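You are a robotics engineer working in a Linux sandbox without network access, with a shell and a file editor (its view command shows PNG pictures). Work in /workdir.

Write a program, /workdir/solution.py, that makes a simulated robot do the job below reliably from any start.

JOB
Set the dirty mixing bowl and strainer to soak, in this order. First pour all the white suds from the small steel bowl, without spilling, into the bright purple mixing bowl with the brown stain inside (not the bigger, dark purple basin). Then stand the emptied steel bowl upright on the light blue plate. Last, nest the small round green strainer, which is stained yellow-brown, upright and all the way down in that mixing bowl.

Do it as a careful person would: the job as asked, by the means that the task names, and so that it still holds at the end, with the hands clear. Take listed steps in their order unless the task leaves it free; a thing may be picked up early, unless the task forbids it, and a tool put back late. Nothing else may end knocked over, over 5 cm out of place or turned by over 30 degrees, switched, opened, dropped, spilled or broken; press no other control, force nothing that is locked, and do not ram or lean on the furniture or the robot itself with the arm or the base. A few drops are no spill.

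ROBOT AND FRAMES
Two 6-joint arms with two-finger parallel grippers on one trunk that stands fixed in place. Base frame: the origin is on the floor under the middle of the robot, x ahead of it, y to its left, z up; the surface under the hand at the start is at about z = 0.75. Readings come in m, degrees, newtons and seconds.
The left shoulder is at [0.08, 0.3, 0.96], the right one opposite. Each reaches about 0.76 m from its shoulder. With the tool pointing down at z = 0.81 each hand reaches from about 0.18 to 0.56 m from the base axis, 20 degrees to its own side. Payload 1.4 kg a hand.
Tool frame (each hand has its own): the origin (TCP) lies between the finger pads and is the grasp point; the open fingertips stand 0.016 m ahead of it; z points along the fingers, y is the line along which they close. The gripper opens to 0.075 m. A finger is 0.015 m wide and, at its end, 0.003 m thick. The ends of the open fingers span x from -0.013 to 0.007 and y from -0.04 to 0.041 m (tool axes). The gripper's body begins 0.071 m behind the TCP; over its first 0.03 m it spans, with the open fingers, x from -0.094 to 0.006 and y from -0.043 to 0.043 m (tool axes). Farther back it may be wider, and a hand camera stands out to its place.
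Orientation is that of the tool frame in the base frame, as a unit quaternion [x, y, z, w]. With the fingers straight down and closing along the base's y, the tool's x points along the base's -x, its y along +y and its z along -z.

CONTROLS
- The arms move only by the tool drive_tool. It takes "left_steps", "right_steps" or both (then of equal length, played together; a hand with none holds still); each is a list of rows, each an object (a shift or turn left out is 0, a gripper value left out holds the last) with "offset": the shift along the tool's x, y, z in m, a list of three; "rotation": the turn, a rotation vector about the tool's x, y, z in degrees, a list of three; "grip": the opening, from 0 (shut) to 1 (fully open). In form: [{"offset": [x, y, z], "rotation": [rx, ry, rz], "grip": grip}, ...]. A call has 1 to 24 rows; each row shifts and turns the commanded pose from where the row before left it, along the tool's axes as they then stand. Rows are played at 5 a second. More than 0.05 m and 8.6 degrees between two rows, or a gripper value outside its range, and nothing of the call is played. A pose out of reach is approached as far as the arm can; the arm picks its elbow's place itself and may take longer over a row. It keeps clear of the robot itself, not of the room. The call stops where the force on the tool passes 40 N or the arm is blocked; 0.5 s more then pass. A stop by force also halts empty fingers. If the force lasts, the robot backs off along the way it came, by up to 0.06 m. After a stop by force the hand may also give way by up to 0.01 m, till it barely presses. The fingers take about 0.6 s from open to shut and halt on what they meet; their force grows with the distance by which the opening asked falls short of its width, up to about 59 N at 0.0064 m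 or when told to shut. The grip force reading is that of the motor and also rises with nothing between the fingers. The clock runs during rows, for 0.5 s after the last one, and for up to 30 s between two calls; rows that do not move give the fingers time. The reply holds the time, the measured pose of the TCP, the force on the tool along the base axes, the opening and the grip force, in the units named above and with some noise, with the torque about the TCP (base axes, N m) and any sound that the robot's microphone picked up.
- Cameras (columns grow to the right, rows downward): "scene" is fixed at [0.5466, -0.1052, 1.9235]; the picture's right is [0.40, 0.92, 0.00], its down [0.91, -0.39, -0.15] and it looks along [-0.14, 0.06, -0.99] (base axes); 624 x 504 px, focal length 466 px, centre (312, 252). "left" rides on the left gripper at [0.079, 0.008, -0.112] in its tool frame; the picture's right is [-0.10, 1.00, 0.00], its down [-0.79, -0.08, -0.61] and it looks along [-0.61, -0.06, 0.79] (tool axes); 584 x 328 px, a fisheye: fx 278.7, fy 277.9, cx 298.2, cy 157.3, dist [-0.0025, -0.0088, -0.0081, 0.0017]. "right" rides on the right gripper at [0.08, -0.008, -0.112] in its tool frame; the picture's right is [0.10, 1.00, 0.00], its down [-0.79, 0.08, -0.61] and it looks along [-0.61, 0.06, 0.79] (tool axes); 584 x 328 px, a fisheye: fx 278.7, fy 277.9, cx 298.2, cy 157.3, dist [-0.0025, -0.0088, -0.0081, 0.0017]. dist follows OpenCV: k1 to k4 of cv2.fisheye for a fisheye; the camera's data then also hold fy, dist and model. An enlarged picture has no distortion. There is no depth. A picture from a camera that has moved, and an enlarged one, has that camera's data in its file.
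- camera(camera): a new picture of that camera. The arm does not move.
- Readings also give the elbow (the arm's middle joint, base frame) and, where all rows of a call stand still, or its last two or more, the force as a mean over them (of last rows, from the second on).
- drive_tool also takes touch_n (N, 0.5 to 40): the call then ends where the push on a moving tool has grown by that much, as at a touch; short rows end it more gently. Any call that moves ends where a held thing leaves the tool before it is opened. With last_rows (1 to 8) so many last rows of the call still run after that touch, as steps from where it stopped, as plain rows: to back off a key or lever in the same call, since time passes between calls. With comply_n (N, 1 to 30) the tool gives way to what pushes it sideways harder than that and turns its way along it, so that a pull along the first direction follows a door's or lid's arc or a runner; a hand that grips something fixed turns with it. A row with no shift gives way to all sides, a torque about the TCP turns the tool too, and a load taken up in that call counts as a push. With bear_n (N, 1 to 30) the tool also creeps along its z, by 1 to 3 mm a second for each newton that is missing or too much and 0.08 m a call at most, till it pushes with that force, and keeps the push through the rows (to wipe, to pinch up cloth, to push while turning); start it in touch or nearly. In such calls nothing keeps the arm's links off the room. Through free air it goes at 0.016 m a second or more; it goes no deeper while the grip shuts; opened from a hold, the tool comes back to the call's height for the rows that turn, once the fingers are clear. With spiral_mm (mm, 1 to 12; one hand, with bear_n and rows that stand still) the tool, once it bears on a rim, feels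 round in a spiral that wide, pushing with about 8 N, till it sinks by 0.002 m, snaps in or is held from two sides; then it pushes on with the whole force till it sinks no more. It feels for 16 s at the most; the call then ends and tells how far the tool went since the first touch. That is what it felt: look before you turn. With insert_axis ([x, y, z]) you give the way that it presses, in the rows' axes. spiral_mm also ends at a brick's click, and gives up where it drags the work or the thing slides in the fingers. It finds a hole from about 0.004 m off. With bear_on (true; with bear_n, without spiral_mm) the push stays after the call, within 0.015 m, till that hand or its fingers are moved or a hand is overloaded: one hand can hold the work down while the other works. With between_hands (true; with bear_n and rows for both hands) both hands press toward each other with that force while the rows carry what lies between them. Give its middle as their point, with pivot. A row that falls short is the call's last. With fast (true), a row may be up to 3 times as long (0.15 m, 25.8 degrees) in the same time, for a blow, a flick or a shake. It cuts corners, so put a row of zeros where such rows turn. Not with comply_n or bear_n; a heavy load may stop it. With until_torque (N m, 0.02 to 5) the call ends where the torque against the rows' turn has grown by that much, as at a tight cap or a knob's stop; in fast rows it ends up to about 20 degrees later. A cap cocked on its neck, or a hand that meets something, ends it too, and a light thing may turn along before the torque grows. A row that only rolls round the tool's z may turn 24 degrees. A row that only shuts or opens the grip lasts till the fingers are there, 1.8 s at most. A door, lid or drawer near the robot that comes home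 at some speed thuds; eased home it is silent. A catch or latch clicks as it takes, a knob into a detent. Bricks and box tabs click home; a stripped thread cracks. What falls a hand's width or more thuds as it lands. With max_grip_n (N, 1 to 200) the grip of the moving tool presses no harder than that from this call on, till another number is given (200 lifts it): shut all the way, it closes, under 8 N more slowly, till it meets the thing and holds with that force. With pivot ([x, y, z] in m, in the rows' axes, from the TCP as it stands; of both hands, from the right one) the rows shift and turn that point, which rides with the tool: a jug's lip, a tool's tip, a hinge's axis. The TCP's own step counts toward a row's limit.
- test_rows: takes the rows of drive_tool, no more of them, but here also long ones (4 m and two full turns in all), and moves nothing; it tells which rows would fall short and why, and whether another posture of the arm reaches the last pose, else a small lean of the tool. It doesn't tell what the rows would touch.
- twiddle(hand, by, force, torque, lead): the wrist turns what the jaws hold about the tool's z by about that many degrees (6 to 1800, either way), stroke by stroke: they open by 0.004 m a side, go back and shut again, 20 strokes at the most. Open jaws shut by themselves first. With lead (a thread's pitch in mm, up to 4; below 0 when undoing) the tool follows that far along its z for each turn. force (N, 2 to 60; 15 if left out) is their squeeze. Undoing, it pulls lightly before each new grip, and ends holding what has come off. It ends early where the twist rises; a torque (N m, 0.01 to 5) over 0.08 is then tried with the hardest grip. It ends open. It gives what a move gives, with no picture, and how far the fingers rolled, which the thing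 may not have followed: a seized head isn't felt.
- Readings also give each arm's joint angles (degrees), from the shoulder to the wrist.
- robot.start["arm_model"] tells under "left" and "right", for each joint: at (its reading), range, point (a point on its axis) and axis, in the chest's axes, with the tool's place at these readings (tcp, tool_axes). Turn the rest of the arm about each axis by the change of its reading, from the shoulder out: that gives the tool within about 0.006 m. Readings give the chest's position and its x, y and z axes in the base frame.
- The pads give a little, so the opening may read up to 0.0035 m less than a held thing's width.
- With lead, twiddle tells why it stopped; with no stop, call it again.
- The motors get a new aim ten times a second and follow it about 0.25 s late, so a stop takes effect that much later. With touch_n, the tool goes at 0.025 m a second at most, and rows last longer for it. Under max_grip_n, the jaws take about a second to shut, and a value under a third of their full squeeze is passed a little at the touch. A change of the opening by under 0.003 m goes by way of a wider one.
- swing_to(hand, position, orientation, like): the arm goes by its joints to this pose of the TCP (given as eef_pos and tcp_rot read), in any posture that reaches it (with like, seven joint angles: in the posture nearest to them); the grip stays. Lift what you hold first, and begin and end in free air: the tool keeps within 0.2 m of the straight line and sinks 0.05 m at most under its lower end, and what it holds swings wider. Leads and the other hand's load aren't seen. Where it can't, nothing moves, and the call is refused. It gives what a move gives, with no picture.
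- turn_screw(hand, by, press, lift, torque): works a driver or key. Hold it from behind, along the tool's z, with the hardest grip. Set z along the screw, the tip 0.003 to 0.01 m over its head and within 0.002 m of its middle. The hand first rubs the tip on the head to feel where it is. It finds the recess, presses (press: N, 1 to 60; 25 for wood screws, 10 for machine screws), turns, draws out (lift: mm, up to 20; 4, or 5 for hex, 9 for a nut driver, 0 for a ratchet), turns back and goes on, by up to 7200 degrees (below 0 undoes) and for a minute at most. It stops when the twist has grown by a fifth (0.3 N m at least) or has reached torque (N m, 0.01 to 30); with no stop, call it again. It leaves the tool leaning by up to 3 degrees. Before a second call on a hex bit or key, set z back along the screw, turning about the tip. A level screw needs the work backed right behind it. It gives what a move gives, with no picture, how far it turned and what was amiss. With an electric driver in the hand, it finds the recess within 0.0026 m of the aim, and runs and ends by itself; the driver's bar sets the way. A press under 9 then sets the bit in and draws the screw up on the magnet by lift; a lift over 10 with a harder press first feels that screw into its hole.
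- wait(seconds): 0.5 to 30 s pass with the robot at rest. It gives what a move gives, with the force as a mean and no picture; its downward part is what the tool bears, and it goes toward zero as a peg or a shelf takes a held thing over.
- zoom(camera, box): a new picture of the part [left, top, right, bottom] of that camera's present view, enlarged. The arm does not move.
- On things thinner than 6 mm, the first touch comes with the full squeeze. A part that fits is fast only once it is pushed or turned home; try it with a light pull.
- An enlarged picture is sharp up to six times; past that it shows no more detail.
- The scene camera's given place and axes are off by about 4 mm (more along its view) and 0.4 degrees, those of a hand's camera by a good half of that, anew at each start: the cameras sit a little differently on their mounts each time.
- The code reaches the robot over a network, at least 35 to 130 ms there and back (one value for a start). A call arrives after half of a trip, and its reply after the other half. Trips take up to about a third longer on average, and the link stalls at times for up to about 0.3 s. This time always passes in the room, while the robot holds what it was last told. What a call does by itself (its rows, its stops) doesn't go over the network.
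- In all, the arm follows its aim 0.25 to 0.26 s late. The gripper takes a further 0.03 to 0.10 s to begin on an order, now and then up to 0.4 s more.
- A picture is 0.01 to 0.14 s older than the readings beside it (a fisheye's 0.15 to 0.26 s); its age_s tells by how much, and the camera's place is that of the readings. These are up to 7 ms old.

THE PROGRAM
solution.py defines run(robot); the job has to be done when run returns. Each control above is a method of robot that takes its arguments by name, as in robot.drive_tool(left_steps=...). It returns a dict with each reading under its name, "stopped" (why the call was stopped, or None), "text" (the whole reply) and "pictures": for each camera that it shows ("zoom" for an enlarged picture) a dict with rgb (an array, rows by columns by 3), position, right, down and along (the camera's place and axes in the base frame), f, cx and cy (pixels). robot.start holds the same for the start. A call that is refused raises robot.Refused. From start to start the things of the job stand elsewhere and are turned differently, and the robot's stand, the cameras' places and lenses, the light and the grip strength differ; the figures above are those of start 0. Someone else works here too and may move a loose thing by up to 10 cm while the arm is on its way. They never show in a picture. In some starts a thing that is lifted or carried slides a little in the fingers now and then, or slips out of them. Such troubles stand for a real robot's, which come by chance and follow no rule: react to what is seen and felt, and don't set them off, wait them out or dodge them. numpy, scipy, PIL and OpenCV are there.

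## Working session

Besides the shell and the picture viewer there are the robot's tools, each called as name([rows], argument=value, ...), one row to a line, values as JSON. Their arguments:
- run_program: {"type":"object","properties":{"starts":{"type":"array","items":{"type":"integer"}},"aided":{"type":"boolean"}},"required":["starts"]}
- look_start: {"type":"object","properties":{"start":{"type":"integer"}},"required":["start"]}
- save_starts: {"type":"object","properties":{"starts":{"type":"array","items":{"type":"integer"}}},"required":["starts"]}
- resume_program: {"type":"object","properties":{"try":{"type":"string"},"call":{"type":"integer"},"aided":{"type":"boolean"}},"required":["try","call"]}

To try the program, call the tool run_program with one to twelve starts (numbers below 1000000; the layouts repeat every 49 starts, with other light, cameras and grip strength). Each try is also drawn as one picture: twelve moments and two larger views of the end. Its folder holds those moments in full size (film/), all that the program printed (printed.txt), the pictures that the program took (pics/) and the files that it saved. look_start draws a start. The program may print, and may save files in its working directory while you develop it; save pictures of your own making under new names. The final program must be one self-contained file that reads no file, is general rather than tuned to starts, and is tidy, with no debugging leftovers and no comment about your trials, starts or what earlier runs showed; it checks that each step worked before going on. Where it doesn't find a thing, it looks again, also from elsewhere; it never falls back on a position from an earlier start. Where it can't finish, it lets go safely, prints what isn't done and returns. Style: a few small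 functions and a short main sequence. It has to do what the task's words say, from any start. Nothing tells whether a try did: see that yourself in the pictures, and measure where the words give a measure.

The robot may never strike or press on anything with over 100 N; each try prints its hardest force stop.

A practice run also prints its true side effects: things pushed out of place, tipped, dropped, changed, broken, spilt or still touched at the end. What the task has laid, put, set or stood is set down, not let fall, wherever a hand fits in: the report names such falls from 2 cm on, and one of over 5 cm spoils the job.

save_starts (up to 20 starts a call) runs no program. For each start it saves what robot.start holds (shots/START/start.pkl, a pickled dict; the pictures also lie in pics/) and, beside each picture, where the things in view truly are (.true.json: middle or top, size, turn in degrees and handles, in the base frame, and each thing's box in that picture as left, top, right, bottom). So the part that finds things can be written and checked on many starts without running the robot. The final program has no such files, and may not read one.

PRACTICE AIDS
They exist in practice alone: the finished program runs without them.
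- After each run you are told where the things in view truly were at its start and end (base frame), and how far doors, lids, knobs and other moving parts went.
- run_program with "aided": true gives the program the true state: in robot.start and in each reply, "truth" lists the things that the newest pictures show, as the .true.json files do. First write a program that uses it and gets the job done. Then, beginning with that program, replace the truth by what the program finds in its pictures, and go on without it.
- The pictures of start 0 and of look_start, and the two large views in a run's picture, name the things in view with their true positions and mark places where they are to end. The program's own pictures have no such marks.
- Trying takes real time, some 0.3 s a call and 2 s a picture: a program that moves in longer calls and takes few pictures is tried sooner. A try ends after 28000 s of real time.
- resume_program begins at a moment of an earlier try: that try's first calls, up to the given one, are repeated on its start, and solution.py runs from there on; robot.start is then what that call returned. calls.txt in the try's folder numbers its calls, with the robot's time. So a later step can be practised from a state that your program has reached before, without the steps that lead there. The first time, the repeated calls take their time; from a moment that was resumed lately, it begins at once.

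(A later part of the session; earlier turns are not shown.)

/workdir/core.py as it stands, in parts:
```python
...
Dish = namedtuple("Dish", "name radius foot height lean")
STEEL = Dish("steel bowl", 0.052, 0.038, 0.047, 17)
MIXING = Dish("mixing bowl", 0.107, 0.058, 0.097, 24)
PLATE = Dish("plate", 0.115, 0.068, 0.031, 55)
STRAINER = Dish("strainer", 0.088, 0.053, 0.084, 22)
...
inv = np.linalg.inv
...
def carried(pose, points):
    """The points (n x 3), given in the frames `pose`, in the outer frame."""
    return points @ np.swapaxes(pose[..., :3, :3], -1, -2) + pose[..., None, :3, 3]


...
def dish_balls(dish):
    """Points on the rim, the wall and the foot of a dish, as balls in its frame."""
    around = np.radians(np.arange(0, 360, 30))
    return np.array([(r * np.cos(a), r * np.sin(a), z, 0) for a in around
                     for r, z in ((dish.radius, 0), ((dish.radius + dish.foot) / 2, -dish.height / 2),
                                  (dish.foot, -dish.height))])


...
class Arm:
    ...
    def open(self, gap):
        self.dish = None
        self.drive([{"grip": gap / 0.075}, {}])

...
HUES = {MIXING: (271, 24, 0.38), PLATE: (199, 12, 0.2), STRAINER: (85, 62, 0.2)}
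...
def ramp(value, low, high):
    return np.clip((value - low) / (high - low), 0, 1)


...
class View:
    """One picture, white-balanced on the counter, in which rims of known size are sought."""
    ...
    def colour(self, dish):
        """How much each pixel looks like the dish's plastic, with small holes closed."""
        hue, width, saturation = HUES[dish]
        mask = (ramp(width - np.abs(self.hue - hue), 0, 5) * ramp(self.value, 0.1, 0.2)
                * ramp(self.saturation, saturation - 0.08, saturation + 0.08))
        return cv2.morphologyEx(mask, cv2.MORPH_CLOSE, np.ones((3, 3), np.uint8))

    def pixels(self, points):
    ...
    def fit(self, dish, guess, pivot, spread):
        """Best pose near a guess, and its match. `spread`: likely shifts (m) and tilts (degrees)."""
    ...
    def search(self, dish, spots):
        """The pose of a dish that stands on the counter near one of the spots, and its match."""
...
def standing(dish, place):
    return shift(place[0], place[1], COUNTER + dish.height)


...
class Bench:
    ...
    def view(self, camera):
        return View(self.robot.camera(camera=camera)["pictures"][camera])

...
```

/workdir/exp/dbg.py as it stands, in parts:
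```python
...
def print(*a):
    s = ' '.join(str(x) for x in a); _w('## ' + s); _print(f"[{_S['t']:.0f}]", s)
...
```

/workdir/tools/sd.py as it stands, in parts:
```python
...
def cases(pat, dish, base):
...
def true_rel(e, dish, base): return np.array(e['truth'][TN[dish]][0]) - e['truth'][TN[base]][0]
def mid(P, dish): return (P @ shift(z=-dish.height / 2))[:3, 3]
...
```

```bash
cd /workdir; cat > tools/sd2.py <<'EOF'
import sys; sys.path.insert(0, '/workdir/tools')
from sd import *
import cv2
def variant(view, held, dish, base, kind):
    if 'o' in kind:
        u, v = view.pixels(carried(held, dish_balls(dish)[:, :3] * 1.04))
        hidden = np.zeros(view.hue.shape, np.uint8); cv2.fillConvexPoly(hidden, cv2.convexHull(np.c_[u, v].astype(np.int32)), 1)
        hidden |= (view.value < 0.3) & (view.saturation < 0.45)
        vis = 1 - cv2.dilate(hidden, np.ones((7, 7), np.uint8)).astype(np.float32)
        s = view.sample
        view.sample = lambda im, u, v: s(im * vis[..., None], u, v)
for dish, base in ((STEEL, PLATE), (STRAINER, MIXING)):
    C = list(cases(sys.argv[1], dish, base)); pre = []
    for run, e, H in C:
        held = H[0]['fits'][0]['pose']; b = [f for f in e['fits'] if f['dish'] == base.name][0]
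        P, m = View(e['pic']).fit(dish, held, held[:3, 3], np.array([.012, .012, .002, 1.5, 1.5]))
        pre.append(standing(base, (b['pose'] - P + held)[:2, 3]))
    for kind, sp in (('', [.003, .003, .008, 3.5, 3.5]), ('o', [.003, .003, .008, 3.5, 3.5]), ('', [.0015, .0015, .006, 2.5, 2.5]), ('o', [.0015, .0015, .006, 2.5, 2.5])):
        E = []
        for (run, e, H), guess in zip(C, pre):
            r = []
            for h in H[:4 if base is MIXING else 3]:
                v = View(h['pic']); held = h['fits'][0]['pose']; variant(v, held, dish, base, kind)
                G, m = v.fit(base, guess, held[:3, 3], np.array(sp))
                r.append([*(1000 * (mid(inv(G) @ held, dish) + [0, 0, base.height / 2] - true_rel(h, dish, base))), 100 * m])
            E.append(r)
        E = np.array(E); print(base.name, kind, sp); print('  mean', *E.mean(0), '\n  sd  ', *E.std(0), '\n  max ', *np.abs(E).max(0), 'minmatch', E[..., 3].min(0))
EOF
time python3 tools/sd2.py '00[89]*'
```

```text
plate  [0.003, 0.003, 0.008, 3.5, 3.5]
  mean [-1. -2. -3. 30.] [-1. -3.  1. 31.] [-0. -5. -2. 31.] 
  sd   [2. 1. 4. 4.] [2. 3. 6. 5.] [2. 3. 2. 4.] 
  max  [ 4.  5. 16. 38.] [ 6.  7. 13. 41.] [ 5. 10.  5. 39.] minmatch [24. 21. 23.]
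plate o [0.003, 0.003, 0.008, 3.5, 3.5]
  mean [-1. -2. -2. 28.] [-1. -4.  0. 29.] [-0. -5. -0. 29.] 
  sd   [2. 2. 2. 3.] [2. 3. 5. 4.] [3. 3. 4. 4.] 
  max  [ 4.  5.  5. 36.] [ 6.  8. 17. 36.] [ 6.  9. 14. 35.] minmatch [23. 23. 23.]
plate  [0.0015, 0.0015, 0.006, 2.5, 2.5]
  mean [-0. -1. -3. 28.] [-1. -1. -1. 27.] [-0. -3. -2. 27.] 
  sd   [1. 1. 2. 5.] [2. 3. 6. 7.] [2. 3. 2. 5.] 
  max  [ 3.  3. 10. 38.] [ 4.  6. 15. 41.] [ 3.  9.  5. 38.] minmatch [18.  9. 20.]
plate o [0.0015, 0.0015, 0.006, 2.5, 2.5]
  mean [-0. -1. -3. 26.] [-1. -2. -0. 25.] [-1. -2. -1. 25.] 
  sd   [2. 2. 2. 4.] [2. 2. 5. 5.] [2. 3. 4. 6.] 
  max  [ 4.  4.  5. 36.] [ 5.  5. 16. 35.] [ 6.  9. 12. 35.] minmatch [18. 15. 11.]
mixing bowl  [0.003, 0.003, 0.008, 3.5, 3.5]
  mean [-0.  1.  2. 25.] [-1.  0.  6. 23.] [-2.  1.  1. 31.] [-1.  1.  2. 32.] 
  sd   [3. 2. 5. 3.] [2. 2. 4. 1.] [3. 1. 1. 4.] [2. 1. 1. 5.] 
  max  [ 7.  6. 15. 33.] [ 7.  4. 15. 26.] [ 7.  3.  3. 39.] [ 5.  3.  4. 41.] minmatch [22. 21. 23. 23.]
mixing bowl o [0.003, 0.003, 0.008, 3.5, 3.5]
  mean [ 0.  1.  2. 22.] [ 0.  1.  4. 20.] [-2.  1.  2. 22.] [ 0.  0.  2. 23.] 
  sd   [3. 2. 8. 3.] [3. 2. 6. 1.] [2. 2. 4. 4.] [2. 2. 2. 6.] 
  max  [ 7.  6. 17. 28.] [ 8.  7. 16. 22.] [ 6.  5. 15. 32.] [ 5.  3.  8. 36.] minmatch [18. 17. 18. 15.]
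mixing bowl  [0.0015, 0.0015, 0.006, 2.5, 2.5]
  mean [ 0.  1.  2. 24.] [ 0.  0.  4. 22.] [-2.  1.  2. 30.] [ 0.  0.  2. 30.] 
  sd   [3. 2. 7. 3.] [2. 2. 3. 2.] [3. 2. 3. 5.] [2. 2. 2. 6.] 
  max  [ 7.  6. 15. 30.] [ 5.  4.  9. 25.] [ 6.  5. 13. 38.] [ 4.  4.  6. 39.] minmatch [21. 19. 19. 19.]
mixing bowl o [0.0015, 0.0015, 0.006, 2.5, 2.5]
  mean [ 0.  1.  1. 22.] [ 0.  0.  3. 20.] [-1.  1.  2. 20.] [ 1.  1.  3. 21.] 
  sd   [3. 2. 7. 3.] [2. 2. 4. 1.] [2. 2. 3. 4.] [2. 2. 4. 6.] 
  max  [ 6.  6. 14. 28.] [ 5.  4. 11. 21.] [ 5.  5. 11. 29.] [ 5.  7. 17. 32.] minmatch [17. 17. 13.  8.]
real	1m42.835s
user	1m38.420s
sys	0m3.653s
```

```bash
cd /workdir; cat > tools/sd2.py <<'EOF'
import sys; sys.path.insert(0, '/workdir/tools')
from sd import *
import cv2
def variant(view, base, kind):
    m = view.colour(base)
    if 'd' in kind: m = m * ramp(view.value, 0.25, 0.35)
    if 't' in kind: m = np.maximum(m, ramp(22 - np.abs(view.hue - 38), 0, 5) * ramp(view.saturation, .12, .28) * ramp(view.value, .25, .35))
    if 'c' in kind: m = cv2.morphologyEx(m, cv2.MORPH_CLOSE, cv2.getStructuringElement(cv2.MORPH_ELLIPSE, (25, 25)))
    if 'C' in kind: m = cv2.morphologyEx(m, cv2.MORPH_CLOSE, cv2.getStructuringElement(cv2.MORPH_ELLIPSE, (45, 45)))
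    view.colour = lambda d: m
for dish, base, kinds in ((STEEL, PLATE, ('c', 'dc', 'dC', 'dtc')), (STRAINER, MIXING, ('c',))):
    C = list(cases(sys.argv[1], dish, base)); pre = []
    for run, e, H in C:
        held = H[0]['fits'][0]['pose']; b = [f for f in e['fits'] if f['dish'] == base.name][0]
        P, m = View(e['pic']).fit(dish, held, held[:3, 3], np.array([.012, .012, .002, 1.5, 1.5]))
        pre.append(standing(base, (b['pose'] - P + held)[:2, 3]))
    for kind in kinds:
        E = []; sp = [.003, .003, .008, 3.5, 3.5]
        for (run, e, H), guess in zip(C, pre):
            r = []
            for h in H[:4 if base is MIXING else 3]:
                v = View(h['pic']); held = h['fits'][0]['pose']; variant(v, base, kind)
                G, m = v.fit(base, guess, held[:3, 3], np.array(sp))
                r.append([*(1000 * (mid(inv(G) @ held, dish) + [0, 0, base.height / 2] - true_rel(h, dish, base))), 100 * m])
            E.append(r)
        E = np.array(E); print(base.name, kind, sp); print('  mean', *E.mean(0), '\n  sd  ', *E.std(0), '\n  max ', *np.abs(E).max(0), 'minmatch', E[..., 3].min(0))
EOF
time python3 tools/sd2.py '00[89]*'
```

```text
plate c [0.003, 0.003, 0.008, 3.5, 3.5]
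  mean [-1. -3. -3. 31.] [-1. -4. -1. 33.] [ 0. -5. -2. 31.] 
  sd   [2. 2. 4. 4.] [2. 3. 3. 5.] [3. 3. 2. 4.] 
  max  [ 5.  6. 15. 39.] [ 4.  8.  7. 42.] [ 7. 10.  5. 39.] minmatch [24. 24. 25.]
plate dc [0.003, 0.003, 0.008, 3.5, 3.5]
  mean [-1. -3. -3. 31.] [-1. -4. -1. 34.] [ 0. -5. -1. 33.] 
  sd   [2. 2. 4. 4.] [2. 3. 3. 5.] [3. 3. 2. 4.] 
  max  [ 4.  6. 15. 40.] [ 6.  7.  8. 44.] [ 7.  9.  5. 40.] minmatch [24. 25. 24.]
plate dC [0.003, 0.003, 0.008, 3.5, 3.5]
  mean [-1. -3. -3. 31.] [-1. -4. -1. 34.] [ 0. -5. -1. 34.] 
  sd   [2. 2. 3. 4.] [2. 3. 3. 5.] [2. 3. 2. 4.] 
  max  [ 4.  5. 14. 41.] [ 5.  7.  8. 44.] [ 4. 10.  6. 41.] minmatch [24. 25. 27.]
plate dtc [0.003, 0.003, 0.008, 3.5, 3.5]
  mean [-1. -2. -3. 31.] [-1. -4. -1. 34.] [ 0. -6. -1. 33.] 
  sd   [2. 2. 4. 4.] [2. 3. 3. 4.] [2. 3. 2. 3.] 
  max  [ 3.  4. 15. 39.] [ 6.  8.  8. 41.] [ 4. 10.  6. 37.] minmatch [24. 25. 27.]
mixing bowl c [0.003, 0.003, 0.008, 3.5, 3.5]
  mean [-0.  1.  3. 25.] [-0.  0.  6. 23.] [-2.  1.  1. 31.] [-1.  0.  1. 32.] 
  sd   [3. 2. 5. 3.] [2. 2. 3. 1.] [2. 1. 1. 4.] [2. 1. 1. 5.] 
  max  [ 8.  6. 16. 33.] [ 5.  3. 13. 25.] [ 7.  3.  3. 39.] [ 5.  3.  4. 41.] minmatch [21. 21. 23. 23.]
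real	0m45.050s
user	0m44.138s
sys	0m1.140s
```

```bash
cd /workdir; cat > tools/bas.py <<'EOF'
import sys, pickle, json, glob, numpy as np
sys.path.insert(0, '/workdir')
import core as c
from core import *
np.set_printoptions(precision=3, suppress=True, linewidth=200)
BASIN = Dish("basin", 0.14, 0.11, 0.106, 15); HUES[BASIN] = (220, 12, 0.35)
SP = np.mgrid[-0.4:0.95:0.008, -0.9:0.9:0.008].reshape(2, -1).T
for s in range(49):
    st = pickle.load(open(f'shots/{s}/start.pkl', 'rb')); T = json.load(open(glob.glob(f'shots/{s}/**/*scene*.true.json', recursive=True)[0]))
    T = T['things'] if isinstance(T, dict) else T
    names = {t['name']: t for t in T}
    P, m = View(st['pictures']['scene']).search(BASIN, SP)
    b = names.get('rinsing basin'); p = names.get('deep plate')
    print(s, f'{m:.2f}', P[:2, 3], b and b['centre'][:2], b and p and round(np.hypot(*(np.array(b['centre'][:2]) - p['centre'][:2])), 3), [ (n, names[n].get('centre', [0,0])[:2]) for n in names if n not in ('sauce bowl', 'mixing bowl', 'deep plate', 'deep strainer', 'purple bowl', 'rinsing basin')])
EOF
python3 tools/bas.py
```

```text
0 0.59 [0.416 0.644] [0.425, 0.655] 0.339 []
1 0.11 [ 0.415 -0.037] [0.425, 0.655] 0.309 []
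2 0.14 [0.44  0.658] [0.425, 0.655] 0.383 []
3 0.55 [0.429 0.601] [0.425, 0.605] 0.368 []
4 0.41 [0.405 0.65 ] [0.425, 0.655] 0.338 []
5 0.30 [0.477 0.716] [0.475, 0.705] 0.431 []
6 0.24 [0.426 0.707] [0.425, 0.705] 0.361 []
7 0.31 [0.474 0.599] [0.475, 0.605] 0.353 []
8 0.34 [0.475 0.651] [0.475, 0.655] 0.332 []
9 0.31 [0.477 0.707] [0.475, 0.705] 0.431 []
10 0.57 [0.481 0.649] [0.475, 0.655] 0.309 []
11 0.57 [0.433 0.601] [0.425, 0.605] 0.305 []
12 0.51 [0.477 0.693] [0.475, 0.705] 0.367 []
13 0.29 [0.426 0.602] [0.425, 0.605] 0.366 []
14 0.29 [0.422 0.658] [0.425, 0.655] 0.412 []
15 0.28 [0.429 0.707] [0.425, 0.705] 0.327 []
16 0.37 [-0.162  0.762] None None [('scouring pad', [0.636, 0.643])]
17 0.11 [ 0.453 -0.044] [0.425, 0.655] 0.406 []
18 0.21 [0.413 0.605] [0.425, 0.605] 0.377 []
19 0.39 [0.485 0.637] [0.475, 0.655] 0.356 []
20 0.09 [0.446 0.1  ] [0.425, 0.705] 0.382 []
21 0.11 [ 0.406 -0.02 ] [0.425, 0.655] 0.412 []
22 0.10 [ 0.417 -0.125] [0.425, 0.605] 0.343 []
23 0.09 [0.429 0.006] [0.425, 0.655] 0.421 []
24 0.35 [0.427 0.705] [0.425, 0.705] 0.311 []
25 0.44 [0.421 0.636] [0.425, 0.655] 0.368 []
26 0.13 [0.495 0.513] [0.525, 0.555] 0.317 []
27 0.53 [0.428 0.653] [0.425, 0.655] 0.349 []
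28 0.41 [0.463 0.635] [0.475, 0.655] 0.365 []
29 0.10 [ 0.422 -0.188] [0.425, 0.605] 0.337 []
30 0.09 [0.487 0.27 ] [0.475, 0.705] 0.394 []
31 0.12 [ 0.456 -0.708] [0.425, 0.655] 0.359 []
32 0.09 [0.937 0.325] [0.425, 0.605] 0.328 []
33 0.50 [0.432 0.66 ] [0.425, 0.655] 0.371 []
34 0.37 [0.471 0.609] [0.475, 0.605] 0.347 []
35 0.53 [0.476 0.599] [0.475, 0.605] 0.341 []
36 0.33 [0.475 0.595] [0.475, 0.605] 0.322 []
37 0.30 [-0.111  0.728] None None [('scouring pad', [0.671, 0.608])]
38 0.19 [0.422 0.641] [0.425, 0.655] 0.348 []
39 0.16 [0.419 0.65 ] [0.425, 0.655] 0.384 []
40 0.11 [ 0.438 -0.062] [0.425, 0.605] 0.339 []
41 0.26 [0.815 0.204] None None []
42 0.10 [ 0.45  -0.107] [0.425, 0.655] 0.381 []
43 0.09 [0.44  0.011] [0.425, 0.655] 0.366 []
44 0.17 [0.483 0.709] [0.475, 0.705] 0.385 []
45 0.39 [-0.162  0.761] None None [('scouring pad', [0.636, 0.643])]
46 0.10 [0.44  0.002] [0.425, 0.655] 0.39 []
47 0.55 [0.417 0.599] [0.425, 0.605] 0.358 []
48 0.34 [0.43  0.696] [0.425, 0.705] 0.349 []
```

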